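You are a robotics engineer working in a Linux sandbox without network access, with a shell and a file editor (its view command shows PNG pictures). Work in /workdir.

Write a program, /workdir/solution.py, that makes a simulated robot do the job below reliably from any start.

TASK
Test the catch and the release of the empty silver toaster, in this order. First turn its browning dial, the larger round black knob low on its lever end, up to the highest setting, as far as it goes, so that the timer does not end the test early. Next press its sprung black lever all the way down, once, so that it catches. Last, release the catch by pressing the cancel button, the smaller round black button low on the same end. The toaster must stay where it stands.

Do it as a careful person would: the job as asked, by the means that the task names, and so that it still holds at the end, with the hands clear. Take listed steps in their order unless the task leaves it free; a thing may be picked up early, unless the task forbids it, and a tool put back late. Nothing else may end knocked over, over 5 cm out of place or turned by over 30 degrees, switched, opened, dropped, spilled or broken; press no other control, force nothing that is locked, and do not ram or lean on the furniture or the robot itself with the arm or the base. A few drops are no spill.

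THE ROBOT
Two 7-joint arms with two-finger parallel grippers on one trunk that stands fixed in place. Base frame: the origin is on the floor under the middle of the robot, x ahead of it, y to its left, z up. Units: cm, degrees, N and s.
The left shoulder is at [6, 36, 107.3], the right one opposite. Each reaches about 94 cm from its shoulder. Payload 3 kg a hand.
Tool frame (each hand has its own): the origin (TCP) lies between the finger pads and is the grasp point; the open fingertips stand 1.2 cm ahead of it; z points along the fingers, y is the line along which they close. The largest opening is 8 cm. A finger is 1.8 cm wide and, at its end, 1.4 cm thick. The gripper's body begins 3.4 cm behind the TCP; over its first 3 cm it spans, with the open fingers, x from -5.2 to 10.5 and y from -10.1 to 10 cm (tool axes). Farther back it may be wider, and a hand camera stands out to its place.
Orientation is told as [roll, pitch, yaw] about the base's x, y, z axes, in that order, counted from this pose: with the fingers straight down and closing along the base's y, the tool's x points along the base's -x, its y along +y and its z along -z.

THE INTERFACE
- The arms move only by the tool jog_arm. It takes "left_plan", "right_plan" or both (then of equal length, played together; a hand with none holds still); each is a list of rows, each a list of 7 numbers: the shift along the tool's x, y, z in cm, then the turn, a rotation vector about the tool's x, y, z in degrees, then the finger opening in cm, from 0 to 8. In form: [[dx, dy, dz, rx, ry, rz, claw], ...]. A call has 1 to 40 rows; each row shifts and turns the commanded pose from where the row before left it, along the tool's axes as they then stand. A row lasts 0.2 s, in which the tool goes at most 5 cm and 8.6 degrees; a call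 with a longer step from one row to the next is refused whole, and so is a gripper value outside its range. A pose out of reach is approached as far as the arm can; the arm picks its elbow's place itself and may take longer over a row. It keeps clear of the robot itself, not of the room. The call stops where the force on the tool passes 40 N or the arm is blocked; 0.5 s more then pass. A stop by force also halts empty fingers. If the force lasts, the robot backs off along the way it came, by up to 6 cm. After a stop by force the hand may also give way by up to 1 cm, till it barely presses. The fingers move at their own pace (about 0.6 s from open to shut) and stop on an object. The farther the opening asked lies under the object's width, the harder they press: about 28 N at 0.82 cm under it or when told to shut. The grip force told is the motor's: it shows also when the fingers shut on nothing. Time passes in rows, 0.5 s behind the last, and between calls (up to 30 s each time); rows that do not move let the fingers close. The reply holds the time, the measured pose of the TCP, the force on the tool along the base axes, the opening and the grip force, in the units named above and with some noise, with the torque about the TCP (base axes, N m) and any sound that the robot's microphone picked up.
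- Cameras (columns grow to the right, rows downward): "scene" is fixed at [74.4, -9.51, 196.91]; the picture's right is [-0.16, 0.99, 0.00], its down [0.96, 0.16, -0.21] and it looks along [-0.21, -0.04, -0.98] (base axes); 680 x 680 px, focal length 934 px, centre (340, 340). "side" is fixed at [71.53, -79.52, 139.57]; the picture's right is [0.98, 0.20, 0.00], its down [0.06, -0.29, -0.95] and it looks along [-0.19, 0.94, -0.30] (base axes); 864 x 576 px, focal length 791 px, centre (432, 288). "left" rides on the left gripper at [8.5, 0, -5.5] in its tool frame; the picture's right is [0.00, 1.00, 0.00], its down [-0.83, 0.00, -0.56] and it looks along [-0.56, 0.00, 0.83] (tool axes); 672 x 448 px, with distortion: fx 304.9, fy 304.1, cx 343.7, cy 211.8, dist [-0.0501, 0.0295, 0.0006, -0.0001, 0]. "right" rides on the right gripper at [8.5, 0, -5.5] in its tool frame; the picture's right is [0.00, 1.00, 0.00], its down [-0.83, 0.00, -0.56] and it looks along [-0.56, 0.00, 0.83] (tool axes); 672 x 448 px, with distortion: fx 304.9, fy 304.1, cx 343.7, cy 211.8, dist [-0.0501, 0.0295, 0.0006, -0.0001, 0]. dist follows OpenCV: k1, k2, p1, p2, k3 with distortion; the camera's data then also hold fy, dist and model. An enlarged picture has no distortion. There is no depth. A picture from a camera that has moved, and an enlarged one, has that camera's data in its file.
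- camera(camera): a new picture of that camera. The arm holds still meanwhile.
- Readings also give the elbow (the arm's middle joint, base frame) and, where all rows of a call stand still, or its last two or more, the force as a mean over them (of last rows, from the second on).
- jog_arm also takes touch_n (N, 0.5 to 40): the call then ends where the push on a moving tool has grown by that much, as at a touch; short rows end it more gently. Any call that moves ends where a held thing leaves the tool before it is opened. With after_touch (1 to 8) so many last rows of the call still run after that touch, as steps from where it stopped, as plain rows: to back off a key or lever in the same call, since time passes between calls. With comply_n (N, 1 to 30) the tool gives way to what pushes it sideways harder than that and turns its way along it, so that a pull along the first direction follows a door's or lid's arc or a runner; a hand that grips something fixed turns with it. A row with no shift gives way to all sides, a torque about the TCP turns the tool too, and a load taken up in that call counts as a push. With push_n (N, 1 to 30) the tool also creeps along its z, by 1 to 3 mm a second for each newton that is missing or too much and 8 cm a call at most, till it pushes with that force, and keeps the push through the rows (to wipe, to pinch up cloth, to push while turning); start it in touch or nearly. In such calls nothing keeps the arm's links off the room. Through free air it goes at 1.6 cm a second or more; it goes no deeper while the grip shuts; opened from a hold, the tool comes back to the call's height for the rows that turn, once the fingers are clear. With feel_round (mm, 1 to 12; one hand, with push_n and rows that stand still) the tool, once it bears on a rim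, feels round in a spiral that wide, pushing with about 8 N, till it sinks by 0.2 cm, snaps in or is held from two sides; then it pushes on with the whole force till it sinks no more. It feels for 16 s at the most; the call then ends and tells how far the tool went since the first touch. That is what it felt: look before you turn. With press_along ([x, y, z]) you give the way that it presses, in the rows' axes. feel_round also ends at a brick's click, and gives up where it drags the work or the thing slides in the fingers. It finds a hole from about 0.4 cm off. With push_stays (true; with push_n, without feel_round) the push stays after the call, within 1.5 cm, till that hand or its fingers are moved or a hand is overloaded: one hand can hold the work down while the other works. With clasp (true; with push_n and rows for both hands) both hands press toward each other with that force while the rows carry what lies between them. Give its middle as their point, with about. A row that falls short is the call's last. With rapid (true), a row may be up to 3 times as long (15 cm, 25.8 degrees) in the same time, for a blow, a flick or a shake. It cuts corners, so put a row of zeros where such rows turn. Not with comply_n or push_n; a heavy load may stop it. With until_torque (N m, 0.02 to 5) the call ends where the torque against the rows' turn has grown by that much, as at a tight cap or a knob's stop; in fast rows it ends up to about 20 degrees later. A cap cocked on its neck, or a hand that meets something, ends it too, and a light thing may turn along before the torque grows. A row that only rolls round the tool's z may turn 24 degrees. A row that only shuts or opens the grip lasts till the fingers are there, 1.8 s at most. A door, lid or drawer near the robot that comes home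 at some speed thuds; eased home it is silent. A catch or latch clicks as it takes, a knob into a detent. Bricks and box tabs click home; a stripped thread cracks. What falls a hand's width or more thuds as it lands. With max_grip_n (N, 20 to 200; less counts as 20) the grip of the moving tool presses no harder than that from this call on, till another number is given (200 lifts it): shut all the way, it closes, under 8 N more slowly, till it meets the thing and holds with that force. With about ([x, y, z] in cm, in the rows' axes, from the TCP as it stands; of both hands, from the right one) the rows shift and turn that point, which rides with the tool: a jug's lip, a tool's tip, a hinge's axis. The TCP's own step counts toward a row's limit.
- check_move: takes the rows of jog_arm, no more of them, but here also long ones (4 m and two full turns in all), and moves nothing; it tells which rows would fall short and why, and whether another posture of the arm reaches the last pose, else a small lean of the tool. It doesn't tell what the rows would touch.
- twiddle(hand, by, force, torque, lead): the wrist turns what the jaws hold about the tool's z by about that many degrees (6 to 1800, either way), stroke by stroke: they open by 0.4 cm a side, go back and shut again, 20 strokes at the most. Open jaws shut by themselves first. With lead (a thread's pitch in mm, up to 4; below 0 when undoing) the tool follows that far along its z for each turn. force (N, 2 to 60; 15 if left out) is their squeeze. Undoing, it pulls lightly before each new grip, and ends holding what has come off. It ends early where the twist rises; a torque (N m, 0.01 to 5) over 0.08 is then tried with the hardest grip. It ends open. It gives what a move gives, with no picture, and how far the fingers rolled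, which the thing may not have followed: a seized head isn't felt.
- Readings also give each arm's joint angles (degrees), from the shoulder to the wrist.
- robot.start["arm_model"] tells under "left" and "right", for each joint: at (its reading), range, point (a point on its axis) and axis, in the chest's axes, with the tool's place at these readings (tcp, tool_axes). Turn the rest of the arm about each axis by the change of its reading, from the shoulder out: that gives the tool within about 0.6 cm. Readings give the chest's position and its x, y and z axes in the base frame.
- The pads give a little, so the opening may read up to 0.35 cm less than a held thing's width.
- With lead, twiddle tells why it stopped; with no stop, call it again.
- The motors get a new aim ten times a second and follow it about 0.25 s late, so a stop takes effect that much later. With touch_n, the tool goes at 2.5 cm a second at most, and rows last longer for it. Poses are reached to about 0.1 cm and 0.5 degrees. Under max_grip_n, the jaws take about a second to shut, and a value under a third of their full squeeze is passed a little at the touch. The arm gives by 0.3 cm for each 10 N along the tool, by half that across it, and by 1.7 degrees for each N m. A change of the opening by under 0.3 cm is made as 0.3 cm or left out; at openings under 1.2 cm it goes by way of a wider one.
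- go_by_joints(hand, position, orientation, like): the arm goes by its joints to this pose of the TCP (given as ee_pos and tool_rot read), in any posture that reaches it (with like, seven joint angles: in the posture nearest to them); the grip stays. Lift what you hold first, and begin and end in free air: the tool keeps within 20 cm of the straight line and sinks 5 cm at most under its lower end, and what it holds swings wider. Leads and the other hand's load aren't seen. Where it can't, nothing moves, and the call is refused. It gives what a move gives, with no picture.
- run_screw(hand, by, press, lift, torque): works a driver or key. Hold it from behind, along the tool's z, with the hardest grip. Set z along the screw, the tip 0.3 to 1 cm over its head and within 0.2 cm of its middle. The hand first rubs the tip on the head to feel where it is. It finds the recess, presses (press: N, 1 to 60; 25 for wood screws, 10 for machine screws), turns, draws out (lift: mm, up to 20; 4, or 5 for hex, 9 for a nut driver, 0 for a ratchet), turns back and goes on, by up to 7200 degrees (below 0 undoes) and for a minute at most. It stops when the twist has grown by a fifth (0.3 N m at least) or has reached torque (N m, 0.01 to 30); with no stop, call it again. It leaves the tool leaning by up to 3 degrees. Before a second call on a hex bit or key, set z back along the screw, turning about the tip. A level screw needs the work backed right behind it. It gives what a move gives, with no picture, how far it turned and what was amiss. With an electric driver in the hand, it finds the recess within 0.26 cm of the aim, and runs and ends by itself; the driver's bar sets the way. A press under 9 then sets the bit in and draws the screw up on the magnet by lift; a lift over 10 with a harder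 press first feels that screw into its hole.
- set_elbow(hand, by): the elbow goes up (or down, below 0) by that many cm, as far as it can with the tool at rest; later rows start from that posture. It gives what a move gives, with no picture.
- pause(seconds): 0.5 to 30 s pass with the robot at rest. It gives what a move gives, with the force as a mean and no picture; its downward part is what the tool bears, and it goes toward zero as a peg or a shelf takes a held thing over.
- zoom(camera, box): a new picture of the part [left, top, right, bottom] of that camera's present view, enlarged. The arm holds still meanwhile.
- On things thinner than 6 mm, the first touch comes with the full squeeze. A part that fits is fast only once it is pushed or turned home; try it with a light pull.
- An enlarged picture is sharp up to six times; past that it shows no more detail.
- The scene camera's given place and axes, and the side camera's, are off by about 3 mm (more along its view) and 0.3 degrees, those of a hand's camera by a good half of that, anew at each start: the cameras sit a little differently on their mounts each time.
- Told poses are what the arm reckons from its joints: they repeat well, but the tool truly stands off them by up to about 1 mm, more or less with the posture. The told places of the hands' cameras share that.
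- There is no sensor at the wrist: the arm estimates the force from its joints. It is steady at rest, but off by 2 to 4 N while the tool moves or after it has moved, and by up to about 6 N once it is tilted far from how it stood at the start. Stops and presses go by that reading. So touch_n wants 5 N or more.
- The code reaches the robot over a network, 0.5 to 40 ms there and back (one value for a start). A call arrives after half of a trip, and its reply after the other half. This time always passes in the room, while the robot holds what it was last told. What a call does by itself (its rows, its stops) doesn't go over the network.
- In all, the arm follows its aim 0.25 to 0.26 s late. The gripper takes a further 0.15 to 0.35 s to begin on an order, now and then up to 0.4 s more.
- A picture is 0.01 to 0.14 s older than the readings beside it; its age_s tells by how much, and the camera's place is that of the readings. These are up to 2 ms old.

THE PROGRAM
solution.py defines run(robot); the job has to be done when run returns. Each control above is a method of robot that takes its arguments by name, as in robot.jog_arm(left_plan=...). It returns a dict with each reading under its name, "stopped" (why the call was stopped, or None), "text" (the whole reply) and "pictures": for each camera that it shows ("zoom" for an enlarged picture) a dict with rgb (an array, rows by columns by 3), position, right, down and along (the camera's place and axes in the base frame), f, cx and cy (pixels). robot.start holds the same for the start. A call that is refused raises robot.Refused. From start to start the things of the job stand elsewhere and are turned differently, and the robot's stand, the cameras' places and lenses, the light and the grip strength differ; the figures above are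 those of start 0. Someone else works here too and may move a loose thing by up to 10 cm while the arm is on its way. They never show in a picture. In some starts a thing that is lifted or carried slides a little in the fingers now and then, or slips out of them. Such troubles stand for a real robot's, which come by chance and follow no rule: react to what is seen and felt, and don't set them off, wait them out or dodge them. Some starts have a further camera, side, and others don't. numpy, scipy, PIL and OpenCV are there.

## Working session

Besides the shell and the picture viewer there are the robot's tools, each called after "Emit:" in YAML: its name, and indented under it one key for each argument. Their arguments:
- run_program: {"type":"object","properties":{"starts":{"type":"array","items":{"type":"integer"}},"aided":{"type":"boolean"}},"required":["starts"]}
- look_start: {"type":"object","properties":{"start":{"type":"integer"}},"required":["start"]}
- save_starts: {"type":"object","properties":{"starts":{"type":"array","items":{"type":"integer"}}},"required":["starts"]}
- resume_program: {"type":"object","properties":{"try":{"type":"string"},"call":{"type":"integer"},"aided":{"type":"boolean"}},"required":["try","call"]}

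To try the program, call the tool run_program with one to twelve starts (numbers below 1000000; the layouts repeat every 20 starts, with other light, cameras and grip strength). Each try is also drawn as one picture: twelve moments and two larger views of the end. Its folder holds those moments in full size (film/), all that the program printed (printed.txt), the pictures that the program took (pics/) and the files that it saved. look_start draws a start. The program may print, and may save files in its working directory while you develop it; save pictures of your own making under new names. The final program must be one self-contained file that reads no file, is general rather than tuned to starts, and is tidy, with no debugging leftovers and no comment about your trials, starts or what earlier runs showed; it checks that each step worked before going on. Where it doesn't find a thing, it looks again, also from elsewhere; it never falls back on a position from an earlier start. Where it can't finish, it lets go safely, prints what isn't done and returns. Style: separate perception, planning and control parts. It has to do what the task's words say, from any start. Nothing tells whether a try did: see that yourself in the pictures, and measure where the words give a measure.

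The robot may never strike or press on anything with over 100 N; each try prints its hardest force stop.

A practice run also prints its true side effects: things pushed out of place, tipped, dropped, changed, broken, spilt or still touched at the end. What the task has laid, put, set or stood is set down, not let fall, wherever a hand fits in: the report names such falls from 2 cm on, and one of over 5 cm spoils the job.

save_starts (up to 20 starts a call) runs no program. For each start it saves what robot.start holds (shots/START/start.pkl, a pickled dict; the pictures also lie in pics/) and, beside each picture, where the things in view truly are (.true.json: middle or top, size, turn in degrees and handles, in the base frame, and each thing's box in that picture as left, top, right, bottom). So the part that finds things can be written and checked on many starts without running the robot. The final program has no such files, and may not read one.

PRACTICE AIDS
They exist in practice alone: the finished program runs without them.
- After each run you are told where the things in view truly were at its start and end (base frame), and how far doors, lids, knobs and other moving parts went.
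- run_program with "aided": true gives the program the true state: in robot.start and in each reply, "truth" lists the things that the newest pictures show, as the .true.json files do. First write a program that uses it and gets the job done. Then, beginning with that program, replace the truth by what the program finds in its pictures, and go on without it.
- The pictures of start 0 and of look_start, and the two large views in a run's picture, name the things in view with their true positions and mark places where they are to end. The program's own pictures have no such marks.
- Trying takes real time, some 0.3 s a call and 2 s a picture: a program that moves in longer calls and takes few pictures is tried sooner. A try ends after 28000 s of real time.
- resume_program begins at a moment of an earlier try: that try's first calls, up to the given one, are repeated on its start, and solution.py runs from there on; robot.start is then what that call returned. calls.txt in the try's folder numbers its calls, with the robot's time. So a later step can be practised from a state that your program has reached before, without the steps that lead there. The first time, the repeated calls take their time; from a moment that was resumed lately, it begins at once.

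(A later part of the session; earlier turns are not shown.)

```bash
cd /workdir && cut -c1-230 runs/007_start0/printed.txt | head -70
```

```text
   . jog l 6 t 1.8 [45.04, 33.96, 133.93] F [0.7, 0.6, -0.8] T [-0.23, 0.05, -0.16] g 7.99 0.2 q [4, -25, -1, 104, 0, 101, 3]   
   . jog r 11 t 4.5 [53.93, -4.98, 121.07] F [1.5, 0.7, 0.9] T [-0.2, 0.28, -0.06] g 7.99 0.0 q [4, -16, 30, 123, -18, 42, 46]   
   . camera 0 
   . jog r 9 t 7.1 [68.19, -4.88, 105.9] F [1.3, 2.5, 2.8] T [-0.15, 0.3, -0.13] g 7.99 0.2 q [2, 16, 27, 111, -57, 28, 71]   
   . set r 0 t 9.6 [68.19, -4.96, 105.91] F [-0.7, 3.3, 1.6] T [-0.22, 0.09, -0.08] g 7.99 0.1 q [-38, 74, 98, 110, -111, 81, 76] {'hand': 'right', 'by': -19.180000000000007}  
   . zoom 1 
   . jog r 5 t 11.2 [69.71, -8.37, 105.88] F [-1.8, 1.8, 2.2] T [-0.28, 0.09, -0.22] g 7.99 0.0 q [-47, 82, 99, 112, -107, 66, 46]   
   . zoom 2 
   . jog r 6 t 13.0 [68.58, -6.71, 105.27] F [0.0, 0.8, 1.8] T [-0.16, 0.09, -0.11] g 7.99 0.0 q [-46, 80, 97, 115, -115, 65, 85]   
   . zoom 3 
   . jog r 6 t 14.8 [69.71, -1.34, 105.96] F [-1.2, 0.8, 2.3] T [-0.11, -0.06, 0.1] g 7.99 0.1 q [-21, 67, 91, 94, -107, 95, 96]   
   . zoom 4 
   . jog r 6 t 16.6 [68.61, -2.92, 105.37] F [0.2, 3.6, 1.7] T [-0.14, 0.22, -0.38] g 7.99 0.1 q [-27, 64, 90, 103, -110, 90, 69]   
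   . zoom 5 
Toaster at [76.72 -5.   94.89], turned by 0.0 degrees.
   . jog r 5 t 18.3 [68.0, -7.92, 95.12] F [0.1, 1.7, 1.7] T [-0.01, 0.22, 0.12] g 3.64 0.1 q [-34, 68, 83, 113, -119, 84, 77]   
   . jog r 8 t 20.4 [71.51, -7.9, 95.09] F [0.3, 2.5, 2.8] T [-0.22, 0.14, -0.16] g 3.64 0.0 q [-31, 69, 81, 106, -119, 81, 73] {'touch_n': 8.0}  
   . zoom 6 
   . jog r 5 t 22.0 [73.67, -7.98, 95.1] F [0.2, 2.8, 2.6] T [-0.15, 0.24, -0.27] g 3.64 0.1 q [-30, 70, 80, 102, -120, 80, 71] {'touch_n': 8.0}  
   . jog r 12 t 24.9 [75.07, -7.88, 95.11] F [-0.3, 3.6, 0.9] T [-0.3, 0.02, -0.17] g 3.64 0.1 q [-28, 71, 79, 99, -120, 79, 69] {'touch_n': 8.0}  
   . jog r 2 t 26.2 [75.06, -7.88, 95.11] F [0.4, 6.1, 1.1] T [-0.29, 0.04, -0.24] g 2.34 11.2 q [-28, 71, 79, 99, -120, 79, 70]   
   . jog r 10 t 28.7 [75.06, -8.14, 95.15] F [0.3, 2.3, 3.0] T [-0.31, 0.19, -0.12] g 2.34 11.4 q [-42, 83, 84, 104, -123, 51, 85] {'until_torque': 1.0}  
   . jog r 2 t 30.1 [75.05, -8.14, 95.15] F [0.1, 0.9, 3.0] T [-0.33, 0.21, -0.12] g 3.64 0.1 q [-42, 83, 84, 104, -123, 51, 85]   
   . jog r 10 t 32.6 [75.09, -8.04, 95.15] F [-0.9, 0.5, 0.7] T [-0.22, 0.12, 0.17] g 3.64 0.1 q [-27, 67, 77, 99, -117, 76, 70] {'until_torque': 1.0}  
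   . zoom 7 
Dial turned from 98 to 140 degrees.
   . jog r 2 t 34.0 [75.06, -7.94, 95.16] F [0.1, 2.5, 1.8] T [-0.36, 0.3, -0.09] g 2.34 11.8 q [-27, 67, 77, 99, -117, 76, 71]   
   . jog r 10 t 36.5 [75.04, -8.19, 95.18] F [0.8, -2.4, 1.8] T [-0.18, 0.22, 0.01] g 2.34 10.9 q [-42, 83, 84, 104, -123, 51, 85] {'until_torque': 1.0}  ['heard: click']
   . jog r 2 t 37.6 [75.02, -8.1, 95.18] F [-0.9, -0.1, 1.8] T [-0.05, 0.03, -0.05] g 3.64 0.2 q [-42, 83, 84, 104, -123, 51, 86]   
   . jog r 10 t 40.2 [75.03, -7.82, 95.23] F [2.3, 3.1, 3.5] T [-0.25, 0.41, -0.2] g 3.64 0.1 q [-27, 68, 77, 99, -117, 77, 70] {'until_torque': 1.0}  
   . zoom 8 
Dial turned from 140 to 184 degrees.
   . jog r 2 t 41.6 [75.07, -7.94, 95.19] F [1.1, 2.5, 1.5] T [-0.23, 0.24, -0.16] g 2.34 10.8 q [-28, 68, 77, 99, -117, 77, 70]   
   . jog r 10 t 44.1 [75.05, -8.21, 95.21] F [-2.2, -2.1, 3.6] T [-0.18, 0.17, -0.08] g 2.34 11.7 q [-42, 83, 84, 104, -122, 51, 86] {'until_torque': 1.0}  ['heard: click']
   . jog r 2 t 45.9 [75.05, -8.22, 95.21] F [0.1, 0.7, 1.5] T [-0.18, 0.23, -0.09] g 3.64 0.1 q [-42, 83, 84, 104, -122, 51, 86]   
   . jog r 10 t 48.4 [75.08, -8.03, 95.17] F [1.9, 1.0, 3.0] T [-0.02, 0.4, -0.19] g 3.64 0.1 q [-27, 67, 77, 98, -117, 76, 70] {'until_torque': 1.0}  
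   . zoom 9 
Dial turned from 184 to 225 degrees.
   . jog r 2 t 49.8 [75.05, -7.95, 95.13] F [0.3, 0.9, 3.3] T [-0.23, 0.3, -0.19] g 2.34 11.0 q [-27, 67, 76, 98, -116, 77, 70]   
   . jog r 9 t 52.6 [75.05, -8.14, 95.14] F [1.1, -1.5, 3.3] T [-0.35, 0.25, -0.27] g 2.3 10.9 q [-40, 80, 83, 104, -122, 54, 85] {'until_torque': 1.0}  ['heard: click']
   . jog r 2 t 53.7 [75.02, -8.04, 95.13] F [-0.6, 0.8, 2.5] T [-0.19, 0.07, -0.26] g 3.64 0.1 q [-40, 80, 83, 104, -122, 53, 84]   
   . jog r 9 t 56.0 [75.09, -7.89, 95.16] F [0.7, 1.7, 2.5] T [-0.23, 0.06, -0.36] g 3.64 0.2 q [-27, 68, 77, 99, -117, 76, 71] {'until_torque': 1.0}  
   . zoom 10 
Dial turned from 225 to 253 degrees.
   . jog r 6 t 57.8 [69.72, -7.88, 95.12] F [0.3, 2.7, -0.4] T [-0.33, 0.02, -0.25] g 3.64 0.0 q [-32, 64, 79, 110, -116, 79, 76]   
   . jog r 5 t 59.3 [67.45, -4.96, 106.61] F [0.6, 0.2, 1.5] T [-0.21, 0.11, -0.17] g 7.99 0.1 q [-39, 66, 95, 110, -105, 75, 78]   
   . zoom 11 
   . jog r 3 t 61.0 [70.18, -5.09, 109.92] F [-1.2, 1.6, 3.2] T [-0.21, 0.21, -0.26] g 0.0 21.0 q [-40, 63, 93, 112, -121, 70, 85]   
   . jog r 9 t 63.4 [74.69, -5.1, 109.9] F [-0.5, 1.5, 3.4] T [-0.2, 0.21, -0.02] g 0.0 22.0 q [-36, 64, 89, 103, -122, 67, 82] {'touch_n': 8.0}  
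   . jog r 16 t 67.1 [74.65, -5.05, 102.1] F [0.2, 1.1, 2.5] T [-0.21, 0.3, -0.05] g 0.0 21.8 q [-34, 68, 83, 105, -130, 65, 88] {'touch_n': 16.0}  
   . jog r 12 t 70.0 [74.6, -5.04, 101.09] F [-1.0, 2.6, 8.3] T [-0.23, 0.41, -0.16] g 0.0 22.0 q [-34, 69, 82, 105, -131, 64, 89] {'touch_n': 16.0}  
   . jog r 3 t 71.1 [74.6, -5.06, 102.2] F [-1.5, -0.6, 2.5] T [-0.15, 0.25, -0.09] g 0.0 21.5 q [-34, 68, 83, 105, -129, 65, 88]   
   . jog r 13 t 74.2 [70.06, -5.15, 110.02] F [0.3, 0.0, 3.2] T [0.02, 0.3, 0.09] g 0.0 22.1 q [-40, 63, 93, 112, -122, 70, 86]   
   . jog r 3 t 75.4 [67.44, -5.11, 106.62] F [2.1, 2.0, 3.4] T [-0.26, 0.33, -0.23] g 7.96 0.1 q [-40, 66, 94, 111, -104, 74, 78]   
   . zoom 12 
Lever 7.5 cm down.
   . jog r 6 t 77.3 [68.46, 2.24, 96.28] F [0.4, 3.0, 1.2] T [-0.33, 0.1, -0.22] g 7.96 0.1 q [-29, 74, 82, 108, -127, 66, 108]   
   . jog r 7 t 79.2 [71.88, 2.14, 96.26] F [0.5, 1.8, 2.1] T [-0.3, 0.17, -0.19] g 7.96 0.1 q [-26, 76, 82, 101, -127, 64, 104] {'touch_n': 8.0}  
   . zoom 13 
   . jog r 6 t 81.0 [74.75, 2.2, 96.28] F [0.1, 0.6, 2.5] T [-0.18, 0.09, -0.06] g 7.96 0.0 q [-24, 77, 81, 95, -126, 62, 101] {'touch_n': 8.0}  
   . jog r 17 t 84.9 [75.59, 2.29, 96.28] F [-4.9, 0.4, 1.3] T [-0.35, 0.03, -0.38] g 7.99 1.0 q [-23, 77, 81, 92, -126, 62, 100] {'touch_n': 8.0}  ['heard: pop, click']
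   . jog r 6 t 86.7 [69.81, 2.23, 96.27] F [-0.1, 0.2, 2.7] T [-0.02, 0.22, -0.08] g 7.96 0.1 q [-28, 75, 82, 105, -127, 66, 106]   
   . jog r 6 t 88.4 [67.57, -5.07, 106.47] F [1.0, 1.0, 3.3] T [-0.16, 0.39, -0.14] g 7.96 0.1 q [-39, 66, 94, 110, -104, 74, 78]   
   . zoom 14 
Lever 0.1 cm down.
Done: the lever caught, and the cancel button released it.
   . jog r 1 t 89.2 [67.55, -5.02, 106.51] F [0.2, 0.5, 3.8] T [-0.18, 0.28, -0.08] g 7.96 0.1 q [-39, 66, 94, 110, -105, 74, 78]   
   . jog r 8 t 91.3 [54.07, -4.92, 121.04] F [0.0, -0.2, 3.6] T [0.13, 0.18, -0.13] g 7.96 0.0 q [-47, 58, 118, 117, -84, 90, 78]   
```

View /workdir/runs/007_start0/film.png

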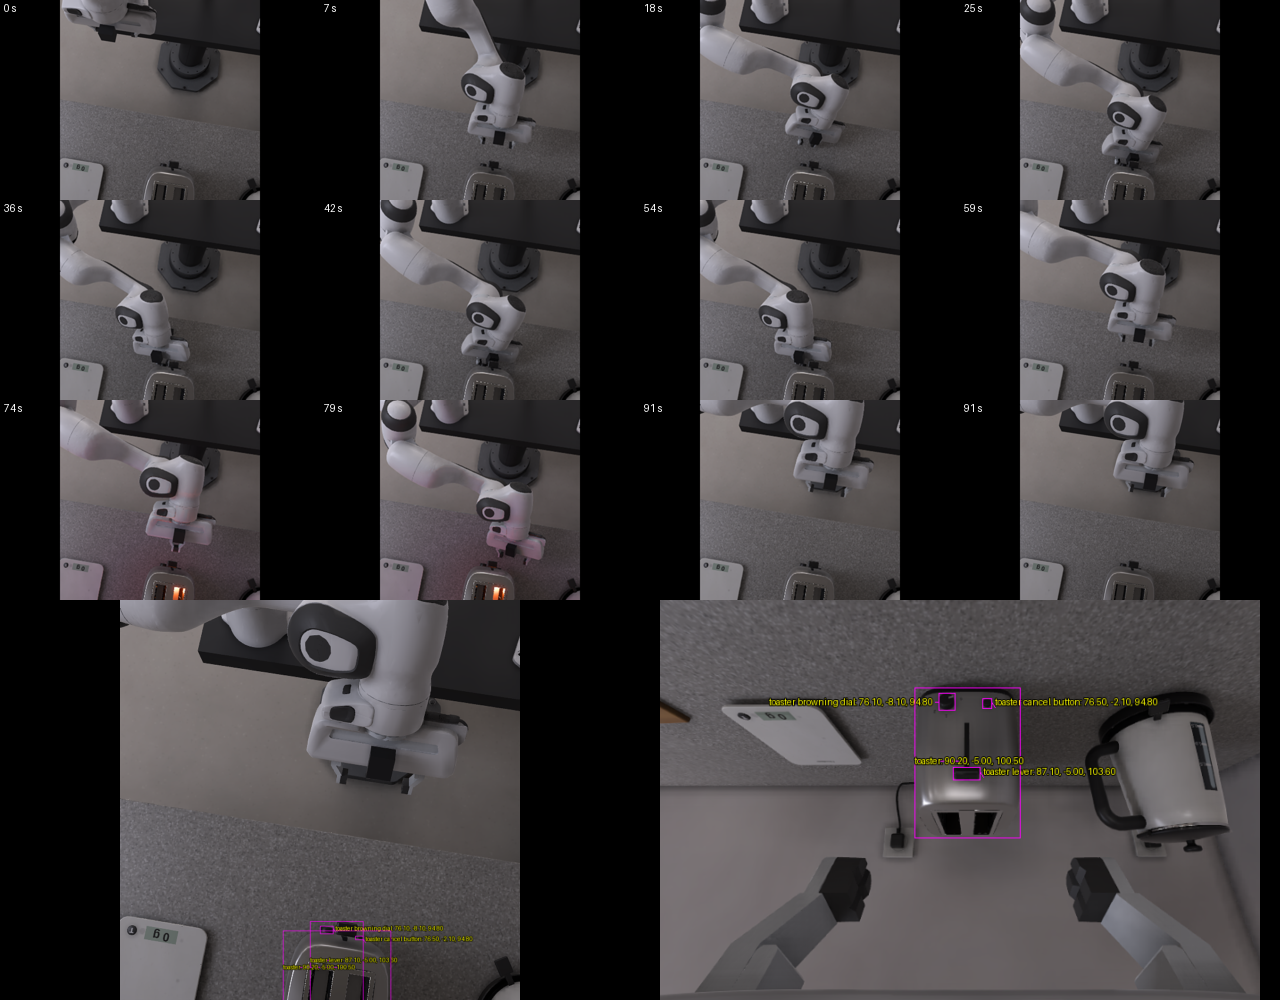

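Emit:
run_program:
  starts: [1,2,3,4,5,6,7,8,9,10]

```text
start 1: the program ran to its end; ended at 94 s after 60 calls; force stops 0; side effects: none; picture: runs/008_start1/film.png
truly, at the start (base frame, cm): toaster browning dial middle [76.2, -3.0, 94.8], turned to 100.0 degrees (shut 0.0, open 250.0); toaster lever middle [87.1, 0.0, 103.6], slid to -0.0 (shut 0.0, open 7.6); toaster cancel button middle [76.5, 3.0, 94.8], slid to -0.0 (shut 0.0, open 0.2); kettle lid middle [87.1, 34.5, 112.5], turned to -0.0 degrees (shut 0.0, open 82.0); kettle switch middle [77.3, 29.3, 94.8], turned to 0.0 degrees (shut 0.0, open 14.0)
truly, at the end (base frame, cm): toaster browning dial middle [76.1, -3.0, 94.8], turned to 250.0 degrees (shut 0.0, open 250.0); toaster lever middle [87.1, 0.0, 103.6], slid to -0.0 (shut 0.0, open 7.6); toaster cancel button middle [76.5, 3.0, 94.8], slid to -0.0 (shut 0.0, open 0.2); toaster middle [90.2, 0.0, 100.5], turned -90.0 degrees; kitchen scale middle [69.5, -33.0, 91.9], turned -90.0 degrees
truly, parts that move: toaster browning dial turns from 0 (shut) to 250 (open) degrees: 100 at the start, 100 to 250 on the way, 250 at the end; toaster lever slides from 0 (shut) to 76 (open) mm: -0 at the start, -0 to 76 on the way, -0 at the end; toaster cancel button slides from 0 (shut) to 2 (open) mm: -0 at the start, -0 to 2 on the way, -0 at the end; kettle lid turns from 0 (shut) to 82 (open) degrees: -0 at the start, -0 to -0 on the way, -0 at the end; kettle switch turns from 0 (shut) to 14 (open) degrees: 0 at the start, 0 to 0 on the way, 0 at the end; kitchen scale tare button slides from 0 (shut) to 2 (open) mm: -0 at the start, -0 to -0 on the way, -0 at the end; top side unit drawer slides from 0 (shut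) to 475 (open) mm: 0 at the start, 0 to 0 on the way, 0 at the end; second side unit drawer slides from 0 (shut) to 475 (open) mm: 0 at the start, 0 to 0 on the way, 0 at the end
9, 95.02] F [-1.0, 0.4, 0.4] T [-0.09, -0.06, 0.0] g 3.65 0.0 q [-24, 66, 78, 103, -116, 82, 76]   
   . jog r 5 t 61.4 [67.58, 0.02, 106.49] F [-1.9, 0.0, 0.0] T [0.01, -0.25, 0.04] g 8.0 0.1 q [-31, 67, 93, 105, -106, 77, 79]   
   . zoom 11 
   . jog r 3 t 63.2 [70.29, -0.02, 109.84] F [-2.9, -0.6, -0.9] T [-0.07, -0.28, 0.03] g 0.0 16.5 q [-31, 64, 91, 106, -121, 73, 86]   
   . jog r 9 t 65.5 [74.8, -0.05, 109.86] F [-1.9, -0.6, 0.7] T [-0.14, -0.15, 0.03] g 0.0 15.8 q [-27, 65, 87, 97, -122, 69, 82] {'touch_n': 8.0}  
   . jog r 16 t 69.3 [74.79, -0.07, 101.92] F [-2.6, 0.1, 2.4] T [0.02, 0.05, 0.0] g 0.0 16.3 q [-26, 69, 82, 99, -129, 67, 88] {'touch_n': 16.0}  
   . jog r 12 t 72.2 [74.75, -0.03, 101.11] F [-3.2, -0.3, 8.8] T [0.0, -0.25, 0.07] g 0.0 16.3 q [-26, 69, 81, 99, -130, 66, 89] {'touch_n': 16.0}  
   . jog r 3 t 73.4 [74.8, -0.08, 102.09] F [-2.2, -1.1, -0.5] T [-0.02, -0.23, 0.05] g 0.0 16.6 q [-26, 70, 82, 99, -129, 67, 88]   
   . jog r 13 t 76.5 [70.32, -0.11, 109.86] F [-2.2, -0.4, 0.3] T [0.05, -0.33, 0.1] g 0.0 16.4 q [-31, 63, 90, 106, -122, 72, 87]   
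   . jog r 3 t 77.7 [67.64, -0.0, 106.45] F [-0.3, -0.4, 1.8] T [0.01, -0.02, 0.09] g 7.96 0.0 q [-30, 67, 93, 104, -106, 78, 79]   
   . zoom 12 
Lever 7.5 cm down.
   . jog r 6 t 79.5 [68.53, 7.33, 96.16] F [-2.0, -0.6, 0.4] T [0.07, -0.08, 0.04] g 7.96 0.1 q [-20, 76, 82, 100, -127, 69, 108]   
   . jog r 8 t 81.7 [72.0, 7.32, 96.2] F [-2.3, -0.2, 1.2] T [0.04, -0.1, -0.03] g 7.96 0.0 q [-18, 77, 81, 93, -126, 66, 104] {'touch_n': 8.0}  
   . zoom 13 
   . jog r 6 t 83.5 [74.99, 7.25, 96.1] F [-3.8, -0.5, 1.9] T [-0.06, -0.18, 0.05] g 7.96 0.0 q [-15, 79, 81, 86, -127, 63, 100] {'touch_n': 8.0}  
   . jog r 16 t 87.3 [75.61, 7.39, 96.13] F [-7.2, -3.0, 0.3] T [0.14, -0.15, 0.0] g 7.99 1.0 q [-14, 79, 80, 85, -127, 63, 100] {'touch_n': 8.0}  ['heard: pop, click']
   . jog r 6 t 89.0 [69.92, 7.32, 96.05] F [-0.8, -0.7, 0.7] T [-0.01, -0.14, -0.02] g 7.96 0.2 q [-19, 76, 81, 98, -127, 67, 107]   
   . jog r 6 t 90.8 [67.64, 0.01, 106.41] F [-0.9, -0.1, -0.8] T [0.01, -0.32, 0.01] g 7.96 0.1 q [-31, 66, 92, 104, -106, 77, 80]   
   . zoom 14 
Lever 0.0 cm down.
Done: the lever caught, and the cancel button released it.
   . jog r 1 t 91.6 [67.64, 0.04, 106.39] F [-1.0, -0.1, -0.7] T [0.0, -0.31, 0.01] g 7.96 0.1 q [-30, 66, 92, 104, -106, 77, 80]   
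   . jog r 9 t 94.0 [54.02, -4.87, 120.94] F [-0.7, -0.2, 0.1] T [-0.07, -0.17, 0.01] g 7.96 0.0 q [-46, 60, 118, 117, -86, 92, 78]

start 2: the program ran to its end; ended at 93 s after 60 calls; force stops 0; side effects: none; picture: runs/008_start2/film.png
truly, at the start (base frame, cm): toaster browning dial middle [71.2, -8.0, 94.8], turned to 100.0 degrees (shut 0.0, open 250.0); toaster lever middle [82.1, -5.0, 103.6], slid to -0.0 (shut 0.0, open 7.6); toaster cancel button middle [71.5, -2.0, 94.8], slid to -0.0 (shut 0.0, open 0.2); kettle lid middle [82.0, 29.5, 112.5], turned to -0.0 degrees (shut 0.0, open 82.0); kettle switch middle [72.3, 24.3, 94.8], turned to 0.0 degrees (shut 0.0, open 14.0); kettle middle [82.0, 26.7, 102.4], turned -90.0 degrees; toaster middle [85.2, -5.0, 100.5], turned -90.0 degrees; kettle base middle [82.0, 29.8, 92.1], turned -90.0 degrees; kitchen scale tare button middle [66.4, -51.2, 92.9], slid to -0.0 (shut 0.0, open 0.2)
truly, at the end (base frame, cm): toaster browning dial middle [71.1, -8.0, 94.8], turned to 250.0 degrees (shut 0.0, open 250.0); toaster lever middle [82.1, -5.0, 103.6], slid to -0.0 (shut 0.0, open 7.6); toaster cancel button middle [71.5, -2.0, 94.8], slid to -0.0 (shut 0.0, open 0.2); toaster middle [85.2, -5.0, 100.5], turned -90.0 degrees; kettle lid middle [82.0, 29.5, 112.5], turned to -0.0 degrees (shut 0.0, open 82.0); kettle switch middle [72.3, 24.3, 94.8], turned to 0.0 degrees (shut 0.0, open 14.0)
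truly, parts that move: toaster browning dial turns from 0 (shut) to 250 (open) degrees: 100 at the start, 100 to 250 on the way, 250 at the end; toaster lever slides from 0 (shut) to 76 (open) mm: -0 at the start, -0 to 76 on the way, -0 at the end; toaster cancel button slides from 0 (shut) to 2 (open) mm: -0 at the start, -0 to 1.9 on the way, -0 at the end; kettle lid turns from 0 (shut) to 82 (open) degrees: -0 at the start, -0 to -0 on the way, -0 at the end; kettle switch turns from 0 (shut) to 14 (open) degrees: 0 at the start, 0 to 0 on the way, 0 at the end; kitchen scale tare button slides from 0 (shut) to 2 (open) mm: -0 at the start, -0 to -0 on the way, -0 at the end; top side unit drawer slides from 0 (shut) to 475 (open) mm: 0 at the start, 0 to 0 on the way, 0 at the end; second side unit drawer slides from 0 (shut) to 475 (open) mm: 0 at the start, 0 to 0 on the way, 0 at the end
.4, -0.9, -1.2] T [0.1, 0.07, 0.15] g 3.66 0.0 q [-35, 62, 82, 118, -114, 82, 81]   
   . jog r 5 t 60.6 [62.58, -4.9, 106.5] F [-0.4, -1.5, -1.5] T [0.06, -0.04, 0.03] g 7.98 0.0 q [-43, 65, 98, 119, -104, 77, 83]   
   . zoom 11 
   . jog r 3 t 62.3 [65.18, -4.79, 109.81] F [-1.9, -1.2, -1.3] T [0.1, 0.0, 0.08] g 0.0 19.9 q [-44, 62, 97, 120, -120, 73, 90]   
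   . jog r 10 t 64.9 [69.72, -4.83, 109.73] F [-0.7, -2.0, -1.3] T [0.1, 0.06, 0.22] g 0.0 19.7 q [-40, 63, 93, 113, -122, 70, 86] {'touch_n': 8.0}  
   . jog r 16 t 68.6 [69.66, -4.86, 101.81] F [-1.1, -1.4, 0.1] T [0.09, 0.06, 0.05] g 0.0 18.8 q [-38, 66, 86, 115, -129, 68, 93] {'touch_n': 16.0}  
   . jog r 12 t 71.5 [69.62, -4.68, 101.11] F [-0.9, -1.4, 10.8] T [0.12, -0.12, 0.18] g 0.0 19.8 q [-38, 66, 85, 115, -130, 68, 93] {'touch_n': 16.0}  
   . jog r 3 t 72.7 [69.68, -4.88, 101.97] F [-1.4, -1.8, -1.6] T [0.07, -0.12, 0.2] g 0.0 19.6 q [-38, 66, 86, 115, -129, 69, 92]   
   . jog r 13 t 75.8 [65.25, -4.83, 109.77] F [-0.9, -1.6, -1.0] T [0.12, 0.03, 0.13] g 0.0 19.7 q [-44, 61, 96, 120, -120, 73, 90]   
   . jog r 3 t 76.9 [62.54, -4.79, 106.41] F [-0.7, -1.7, -0.5] T [0.19, -0.03, 0.02] g 8.01 0.0 q [-43, 65, 98, 119, -104, 77, 83]   
   . zoom 12 
Lever 7.5 cm down.
   . jog r 6 t 78.8 [63.44, 2.44, 96.2] F [-0.6, -1.4, -0.2] T [0.12, 0.04, 0.04] g 8.01 0.1 q [-31, 72, 84, 116, -127, 71, 113]   
   . jog r 8 t 80.9 [66.98, 2.48, 96.14] F [-1.5, -1.2, -0.3] T [0.12, 0.05, -0.11] g 8.01 0.0 q [-29, 73, 83, 110, -127, 68, 110] {'touch_n': 8.0}  
   . zoom 13 
   . jog r 6 t 82.7 [69.91, 2.41, 96.24] F [-1.8, -1.6, -0.7] T [0.12, 0.0, 0.07] g 8.01 0.0 q [-28, 75, 82, 104, -127, 66, 106] {'touch_n': 8.0}  
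   . jog r 16 t 86.5 [70.59, 2.51, 96.22] F [-3.8, -1.0, -0.7] T [0.09, 0.04, -0.02] g 7.98 0.1 q [-27, 75, 82, 103, -127, 65, 106] {'touch_n': 8.0}  ['heard: pop, click']
   . jog r 6 t 88.2 [64.79, 2.42, 96.2] F [1.0, -1.3, -1.1] T [0.11, 0.03, 0.1] g 8.01 0.1 q [-31, 72, 84, 114, -127, 69, 112]   
   . jog r 6 t 89.9 [62.6, -4.85, 106.45] F [-0.3, -0.2, -1.9] T [0.06, -0.05, -0.04] g 8.01 0.0 q [-43, 64, 98, 119, -104, 76, 83]   
   . zoom 14 
Lever 0.1 cm down.
Done: the lever caught, and the cancel button released it.
   . jog r 1 t 90.7 [62.59, -4.81, 106.46] F [-0.6, -0.2, -1.8] T [0.05, -0.07, -0.04] g 8.01 0.0 q [-43, 64, 98, 119, -104, 76, 83]   
   . jog r 7 t 92.6 [53.98, -5.05, 120.98] F [-0.1, -0.8, -1.4] T [0.14, -0.06, -0.05] g 8.01 0.2 q [-47, 59, 118, 117, -84, 91, 78]

start 3: the program ran to its end; ended at 90 s after 60 calls; force stops 0; side effects: none; picture: runs/008_start3/film.png
truly, at the start (base frame, cm): toaster browning dial middle [76.2, -8.0, 94.8], turned to 100.0 degrees (shut 0.0, open 250.0); toaster lever middle [87.1, -5.0, 103.6], slid to -0.0 (shut 0.0, open 7.6); toaster cancel button middle [76.5, -2.0, 94.8], slid to -0.0 (shut 0.0, open 0.2); kettle lid middle [87.0, 29.5, 112.5], turned to -0.0 degrees (shut 0.0, open 82.0); kettle switch middle [77.3, 24.3, 94.8], turned to 0.0 degrees (shut 0.0, open 14.0); kettle middle [87.0, 26.7, 102.4], turned -90.0 degrees; kitchen scale tare button middle [64.1, -43.5, 92.9], slid to -0.0 (shut 0.0, open 0.2)
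truly, at the end (base frame, cm): toaster browning dial middle [76.2, -8.0, 94.8], turned to 250.0 degrees (shut 0.0, open 250.0); toaster lever middle [87.1, -5.0, 103.6], slid to -0.0 (shut 0.0, open 7.6); toaster cancel button middle [76.5, -2.0, 94.8], slid to -0.0 (shut 0.0, open 0.2); toaster middle [90.2, -5.0, 100.5], turned -90.0 degrees
truly, parts that move: toaster browning dial turns from 0 (shut) to 250 (open) degrees: 100 at the start, 100 to 250 on the way, 250 at the end; toaster lever slides from 0 (shut) to 76 (open) mm: -0 at the start, -0 to 76 on the way, -0 at the end; toaster cancel button slides from 0 (shut) to 2 (open) mm: -0 at the start, -0 to 1.9 on the way, -0 at the end; kettle lid turns from 0 (shut) to 82 (open) degrees: -0 at the start, -0 to -0 on the way, -0 at the end; kettle switch turns from 0 (shut) to 14 (open) degrees: 0 at the start, 0 to 0 on the way, 0 at the end; kitchen scale tare button slides from 0 (shut) to 2 (open) mm: -0 at the start, -0 to -0 on the way, -0 at the end; top side unit drawer slides from 0 (shut) to 475 (open) mm: 0 at the start, 0 to 0 on the way, 0 at the end; second side unit drawer slides from 0 (shut) to 475 (open) mm: 0 at the start, 0 to 0 on the way, 0 at the end
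[-2.3, 0.4, 3.2] T [0.11, -0.1, -0.01] g 3.62 0.0 q [-32, 63, 78, 110, -116, 78, 76]   
   . jog r 5 t 59.1 [67.66, -5.06, 106.47] F [-1.7, 0.3, 2.3] T [-0.08, -0.03, -0.26] g 8.0 0.1 q [-39, 65, 94, 110, -104, 74, 78]   
   . zoom 11 
   . jog r 3 t 60.2 [70.3, -5.05, 109.81] F [-2.0, -0.1, 2.5] T [-0.09, 0.04, -0.21] g 0.0 28.9 q [-40, 62, 92, 112, -120, 68, 86]   
   . jog r 9 t 62.5 [74.76, -5.03, 109.72] F [-1.6, -0.7, 3.0] T [0.03, 0.14, -0.26] g 0.0 28.8 q [-36, 64, 89, 103, -121, 66, 82] {'touch_n': 8.0}  
   . jog r 16 t 66.3 [74.87, -5.09, 101.86] F [-2.3, -1.3, 2.1] T [-0.03, -0.02, -0.17] g 0.0 28.7 q [-34, 68, 82, 105, -129, 64, 88] {'touch_n': 16.0}  
   . jog r 12 t 69.2 [74.89, -5.08, 101.14] F [-1.9, -0.9, 12.8] T [0.06, -0.13, -0.02] g 0.0 29.0 q [-34, 68, 82, 105, -130, 63, 89] {'touch_n': 16.0}  
   . jog r 3 t 70.3 [74.89, -5.1, 101.98] F [-0.8, -1.2, 1.8] T [0.29, 0.06, -0.12] g 0.0 28.7 q [-34, 68, 82, 104, -129, 64, 88]   
   . jog r 13 t 73.4 [70.38, -5.11, 109.76] F [-0.7, -1.2, 1.8] T [0.09, 0.01, 0.17] g 0.0 29.0 q [-40, 61, 92, 112, -121, 68, 86]   
   . jog r 3 t 74.5 [67.68, -5.1, 106.39] F [-1.0, 0.0, 2.5] T [0.12, 0.08, -0.06] g 7.97 0.1 q [-39, 65, 94, 110, -105, 74, 78]   
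   . zoom 12 
Lever 7.5 cm down.
   . jog r 6 t 76.3 [68.52, 2.25, 96.01] F [-2.0, -0.9, 2.1] T [-0.09, -0.07, 0.07] g 7.97 0.0 q [-29, 73, 82, 107, -127, 66, 108]   
   . jog r 7 t 78.2 [71.93, 2.21, 96.06] F [-2.5, -1.1, 1.4] T [0.03, -0.18, -0.2] g 7.97 0.1 q [-26, 75, 81, 101, -127, 63, 104] {'touch_n': 8.0}  
   . zoom 13 
   . jog r 6 t 80.0 [74.84, 2.23, 96.13] F [-1.4, 0.1, 2.2] T [-0.11, 0.13, -0.1] g 7.97 0.0 q [-24, 76, 80, 94, -126, 61, 101] {'touch_n': 8.0}  
   . jog r 16 t 83.8 [75.58, 2.26, 96.08] F [-1.7, -0.9, 2.1] T [-0.1, 0.15, -0.36] g 7.99 0.2 q [-23, 77, 80, 92, -126, 61, 100] {'touch_n': 8.0}  ['heard: pop, click']
   . jog r 6 t 85.6 [69.78, 2.25, 96.14] F [-0.4, -0.2, 1.6] T [0.05, 0.05, -0.16] g 7.97 0.1 q [-28, 74, 82, 105, -127, 65, 106]   
   . jog r 6 t 87.3 [67.6, -5.08, 106.39] F [-1.5, -2.0, 1.5] T [0.24, -0.07, -0.06] g 7.97 0.1 q [-40, 65, 94, 111, -104, 73, 78]   
   . zoom 14 
Lever 0.1 cm down.
Done: the lever caught, and the cancel button released it.
   . jog r 1 t 88.1 [67.62, -5.09, 106.38] F [-2.1, -1.6, 1.7] T [0.18, -0.09, -0.06] g 7.97 0.1 q [-40, 65, 94, 110, -104, 73, 78]   
   . jog r 8 t 90.2 [54.07, -5.0, 121.0] F [-0.3, -1.2, 1.8] T [0.13, 0.09, -0.14] g 7.97 0.1 q [-48, 58, 118, 117, -83, 89, 78]

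start 4: the program ran to its end; ended at 92 s after 60 calls; force stops 0; side effects: none; picture: runs/008_start4/film.png
truly, at the start (base frame, cm): toaster browning dial middle [81.2, -3.0, 94.8], turned to 100.0 degrees (shut 0.0, open 250.0); toaster lever middle [92.1, 0.0, 103.6], slid to -0.0 (shut 0.0, open 7.6); toaster cancel button middle [81.5, 3.0, 94.8], slid to -0.0 (shut 0.0, open 0.2)
truly, at the end (base frame, cm): toaster browning dial middle [81.2, -3.0, 94.8], turned to 250.0 degrees (shut 0.0, open 250.0); toaster lever middle [92.1, 0.0, 103.6], slid to -0.0 (shut 0.0, open 7.6); toaster cancel button middle [81.5, 3.0, 94.8], slid to -0.0 (shut 0.0, open 0.2); kitchen scale tare button middle [76.4, -30.1, 92.9], slid to -0.0 (shut 0.0, open 0.2)
truly, parts that move: toaster browning dial turns from 0 (shut) to 250 (open) degrees: 100 at the start, 100 to 250 on the way, 250 at the end; toaster lever slides from 0 (shut) to 76 (open) mm: -0 at the start, -0 to 76 on the way, -0 at the end; toaster cancel button slides from 0 (shut) to 2 (open) mm: -0 at the start, -0 to 2 on the way, -0 at the end; kitchen scale tare button slides from 0 (shut) to 2 (open) mm: -0 at the start, -0 to -0 on the way, -0 at the end; kettle switch turns from 0 (shut) to 14 (open) degrees: 0 at the start, 0 to 0 on the way, 0 at the end; kettle lid turns from 0 (shut) to 82 (open) degrees: -0 at the start, -0 to -0 on the way, -0 at the end; top side unit drawer slides from 0 (shut) to 475 (open) mm: 0 at the start, 0 to 0 on the way, 0 at the end; second side unit drawer slides from 0 (shut) to 475 (open) mm: 0 at the start, 0 to 0 on the way, 0 at the end
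52 degrees.
   . jog r 6 t 57.9 [74.92, -2.94, 94.94] F [0.6, 0.9, 1.0] T [0.19, 0.33, -0.31] g 3.61 0.1 q [-19, 67, 74, 92, -115, 77, 72]   
   . jog r 5 t 59.5 [72.73, 0.05, 106.52] F [1.3, 0.6, 1.1] T [0.04, 0.3, -0.2] g 8.01 0.1 q [-25, 66, 88, 94, -104, 73, 74]   
   . zoom 11 
   . jog r 3 t 61.2 [75.38, 0.07, 109.71] F [0.8, 0.6, -0.4] T [0.22, 0.01, -0.28] g 0.0 33.6 q [-26, 62, 84, 95, -120, 66, 83]   
   . jog r 9 t 63.5 [79.88, 0.04, 109.72] F [-1.2, 1.6, 0.2] T [0.07, 0.01, -0.29] g 0.0 33.1 q [-20, 66, 82, 84, -121, 64, 78] {'touch_n': 8.0}  
   . jog r 16 t 67.3 [79.9, 0.04, 101.83] F [-0.6, 0.9, 3.7] T [0.17, 0.42, -0.15] g 0.0 33.0 q [-20, 70, 77, 86, -127, 61, 84] {'touch_n': 16.0}  
   . jog r 12 t 70.2 [79.92, 0.07, 101.14] F [0.4, -0.8, 14.9] T [0.22, 0.44, 0.0] g 0.0 33.0 q [-20, 71, 77, 86, -128, 61, 85] {'touch_n': 16.0}  
   . jog r 3 t 71.3 [79.92, 0.04, 101.92] F [1.6, 0.5, -2.0] T [0.13, -0.15, -0.27] g 0.0 33.2 q [-20, 70, 78, 86, -127, 61, 84]   
   . jog r 13 t 74.5 [75.5, 0.1, 109.73] F [2.7, 1.0, -0.9] T [0.12, 0.14, -0.38] g 0.0 32.9 q [-26, 63, 85, 95, -120, 67, 83]   
   . jog r 3 t 75.6 [72.76, 0.11, 106.41] F [2.1, 0.5, 0.5] T [0.17, 0.25, -0.13] g 8.01 0.1 q [-25, 66, 88, 94, -105, 73, 74]   
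   . zoom 12 
Lever 7.5 cm down.
   . jog r 6 t 77.6 [73.56, 7.3, 96.01] F [-1.1, 0.6, 2.3] T [0.27, 0.21, -0.22] g 8.01 0.0 q [-16, 76, 79, 90, -125, 63, 103]   
   . jog r 8 t 79.7 [77.17, 7.33, 96.1] F [-2.3, -0.4, 1.4] T [0.21, -0.1, -0.19] g 8.01 0.1 q [-12, 78, 78, 80, -123, 60, 98] {'touch_n': 8.0}  
   . zoom 13 
   . jog r 6 t 81.5 [80.03, 7.24, 96.08] F [-0.8, 0.5, 1.3] T [0.14, 0.11, -0.39] g 8.01 0.0 q [-9, 79, 77, 72, -122, 58, 94] {'touch_n': 8.0}  
   . jog r 16 t 85.3 [80.71, 7.35, 96.07] F [-4.7, -1.0, -0.1] T [0.17, 0.16, -0.42] g 8.01 0.1 q [-8, 81, 78, 70, -123, 58, 93] {'touch_n': 8.0}  ['heard: click, pop']
   . jog r 6 t 87.0 [75.0, 7.3, 96.08] F [1.7, -0.3, 0.3] T [0.28, 0.36, -0.04] g 8.01 0.0 q [-14, 76, 78, 86, -125, 62, 102]   
   . jog r 6 t 88.8 [72.69, 0.08, 106.41] F [1.1, 2.5, 0.5] T [-0.05, 0.44, -0.28] g 8.01 0.1 q [-26, 66, 88, 94, -104, 72, 74]   
   . zoom 14 
Lever 0.0 cm down.
Done: the lever caught, and the cancel button released it.
   . jog r 1 t 89.6 [72.7, 0.1, 106.38] F [0.2, 2.2, 0.6] T [0.01, 0.41, -0.21] g 8.01 0.1 q [-26, 66, 88, 94, -104, 73, 74]   
   . jog r 10 t 92.1 [54.04, -4.98, 120.89] F [1.8, 2.1, -0.3] T [0.0, 0.36, -0.38] g 8.01 0.1 q [-48, 57, 118, 118, -83, 89, 78]

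start 5: the program ran to its end; ended at 90 s after 60 calls; force stops 0; side effects: none; picture: runs/008_start5/film.png
truly, at the start (base frame, cm): toaster browning dial middle [76.2, 2.0, 94.8], turned to 100.0 degrees (shut 0.0, open 250.0); toaster lever middle [87.1, 5.0, 103.6], slid to -0.0 (shut 0.0, open 7.6); toaster cancel button middle [76.5, 8.0, 94.8], slid to -0.0 (shut 0.0, open 0.2); kitchen scale tare button middle [65.0, -33.5, 92.9], slid to -0.0 (shut 0.0, open 0.2); kitchen scale middle [73.6, -28.0, 91.9], turned -90.0 degrees
truly, at the end (base frame, cm): toaster browning dial middle [76.2, 2.0, 94.8], turned to 250.0 degrees (shut 0.0, open 250.0); toaster lever middle [87.1, 5.0, 103.6], slid to -0.0 (shut 0.0, open 7.6); toaster cancel button middle [76.5, 8.0, 94.8], slid to -0.0 (shut 0.0, open 0.2); kitchen scale tare button middle [65.0, -33.5, 92.9], slid to -0.0 (shut 0.0, open 0.2); kitchen scale middle [73.6, -28.0, 91.9], turned -90.0 degrees; toaster middle [90.2, 5.0, 100.5], turned -90.0 degrees
truly, parts that move: toaster browning dial turns from 0 (shut) to 250 (open) degrees: 100 at the start, 100 to 250 on the way, 250 at the end; toaster lever slides from 0 (shut) to 76 (open) mm: -0 at the start, -0 to 76 on the way, -0 at the end; toaster cancel button slides from 0 (shut) to 2 (open) mm: -0 at the start, -0 to 2 on the way, -0 at the end; kitchen scale tare button slides from 0 (shut) to 2 (open) mm: -0 at the start, -0 to -0 on the way, -0 at the end; kettle switch turns from 0 (shut) to 14 (open) degrees: 0 at the start, 0 to 0 on the way, 0 at the end; kettle lid turns from 0 (shut) to 82 (open) degrees: -0 at the start, -0 to -0 on the way, -0 at the end; top side unit drawer slides from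 0 (shut) to 475 (open) mm: 0 at the start, 0 to 0 on the way, 0 at the end; second side unit drawer slides from 0 (shut) to 475 (open) mm: 0 at the start, 0 to 0 on the way, 0 at the end
r 6 t 56.2 [69.93, 2.03, 94.98] F [0.1, -1.1, 1.1] T [0.43, 0.05, -0.02] g 3.55 0.1 q [-15, 68, 76, 95, -115, 83, 76]   
   . jog r 5 t 57.7 [67.65, 4.93, 106.38] F [-1.9, -1.0, 2.4] T [0.11, 0.02, -0.07] g 8.0 0.1 q [-22, 67, 91, 97, -107, 79, 80]   
   . zoom 11 
   . jog r 3 t 59.5 [70.31, 4.98, 109.84] F [-3.1, -1.0, 2.0] T [0.26, -0.05, -0.07] g 0.0 16.5 q [-22, 63, 88, 99, -121, 74, 87]   
   . jog r 10 t 62.0 [74.77, 5.06, 109.74] F [-0.3, -2.8, 0.7] T [0.4, -0.04, 0.04] g 0.0 16.1 q [-18, 65, 85, 90, -122, 70, 82] {'touch_n': 8.0}  
   . jog r 16 t 65.7 [74.84, 5.06, 101.88] F [-0.3, -0.4, 2.8] T [0.22, 0.32, -0.08] g 0.0 15.9 q [-18, 70, 80, 92, -128, 68, 88] {'touch_n': 16.0}  
   . jog r 12 t 68.6 [74.84, 5.07, 101.07] F [-1.3, -1.6, 12.2] T [0.45, 0.05, -0.19] g 0.0 16.2 q [-17, 70, 79, 92, -129, 67, 89] {'touch_n': 16.0}  
   . jog r 3 t 69.9 [74.86, 5.03, 101.93] F [-1.1, -1.8, 0.9] T [0.35, 0.05, -0.11] g 0.0 16.5 q [-17, 69, 79, 91, -127, 67, 88]   
   . jog r 13 t 73.0 [70.45, 5.02, 109.77] F [-0.2, -1.7, 2.8] T [0.48, 0.14, -0.14] g 0.0 16.3 q [-22, 63, 87, 99, -121, 73, 87]   
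   . jog r 3 t 74.2 [67.62, 5.02, 106.36] F [-1.9, 1.5, 3.8] T [0.02, 0.18, -0.02] g 8.0 0.0 q [-22, 67, 90, 97, -106, 79, 80]   
   . zoom 12 
Lever 7.5 cm down.
   . jog r 6 t 75.9 [68.64, 12.21, 96.13] F [-0.2, -2.3, 4.6] T [0.32, 0.44, -0.09] g 8.0 0.1 q [-12, 76, 80, 92, -126, 69, 108]   
   . jog r 7 t 77.9 [72.01, 12.33, 96.09] F [-3.3, -1.6, 2.8] T [0.39, -0.09, -0.11] g 8.0 0.1 q [-9, 78, 79, 84, -126, 66, 104] {'touch_n': 8.0}  
   . zoom 13 
   . jog r 6 t 79.6 [74.93, 12.26, 96.12] F [-2.5, -2.0, 3.7] T [0.3, 0.19, -0.05] g 8.0 0.1 q [-6, 80, 80, 77, -126, 64, 100] {'touch_n': 8.0}  
   . jog r 16 t 83.3 [75.61, 12.32, 96.12] F [-4.7, -2.0, 4.3] T [0.34, 0.42, -0.2] g 8.0 0.0 q [-5, 80, 79, 75, -125, 63, 99] {'touch_n': 8.0}  ['heard: pop, click']
   . jog r 6 t 85.1 [69.81, 12.31, 96.09] F [-2.1, -0.6, 1.5] T [0.2, -0.03, -0.11] g 8.0 0.0 q [-11, 76, 80, 90, -126, 68, 106]   
   . jog r 6 t 86.8 [67.61, 5.05, 106.38] F [-1.7, -0.1, 0.7] T [0.07, -0.06, -0.17] g 8.0 0.0 q [-21, 67, 90, 97, -106, 79, 80]   
   . zoom 14 
Lever 0.1 cm down.
Done: the lever caught, and the cancel button released it.
   . jog r 1 t 87.6 [67.63, 5.01, 106.42] F [-1.6, 0.3, 1.0] T [0.22, -0.07, -0.21] g 8.0 0.2 q [-22, 67, 90, 97, -106, 79, 80]   
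   . jog r 9 t 89.9 [54.0, -5.01, 120.98] F [-1.4, -1.9, 1.5] T [0.11, 0.0, 0.01] g 8.0 0.0 q [-46, 62, 119, 118, -86, 93, 78]

start 6: the program ran to its end; ended at 92 s after 60 calls; force stops 0; side effects: none; picture: runs/008_start6/film.png
truly, at the start (base frame, cm): toaster browning dial middle [76.2, -3.0, 94.8], turned to 100.0 degrees (shut 0.0, open 250.0); toaster lever middle [87.1, 0.0, 103.6], slid to -0.0 (shut 0.0, open 7.6); toaster cancel button middle [76.5, 3.0, 94.8], slid to -0.0 (shut 0.0, open 0.2); kettle lid middle [87.0, 34.5, 112.5], turned to -0.0 degrees (shut 0.0, open 82.0); kettle switch middle [77.3, 29.3, 94.8], turned to 0.0 degrees (shut 0.0, open 14.0); kettle middle [87.0, 31.7, 102.4], turned -90.0 degrees
truly, at the end (base frame, cm): toaster browning dial middle [76.1, -3.0, 94.8], turned to 250.0 degrees (shut 0.0, open 250.0); toaster lever middle [87.1, 0.0, 103.6], slid to -0.0 (shut 0.0, open 7.6); toaster cancel button middle [76.5, 3.0, 94.8], slid to -0.0 (shut 0.0, open 0.2); toaster middle [90.2, 0.0, 100.5], turned -90.0 degrees
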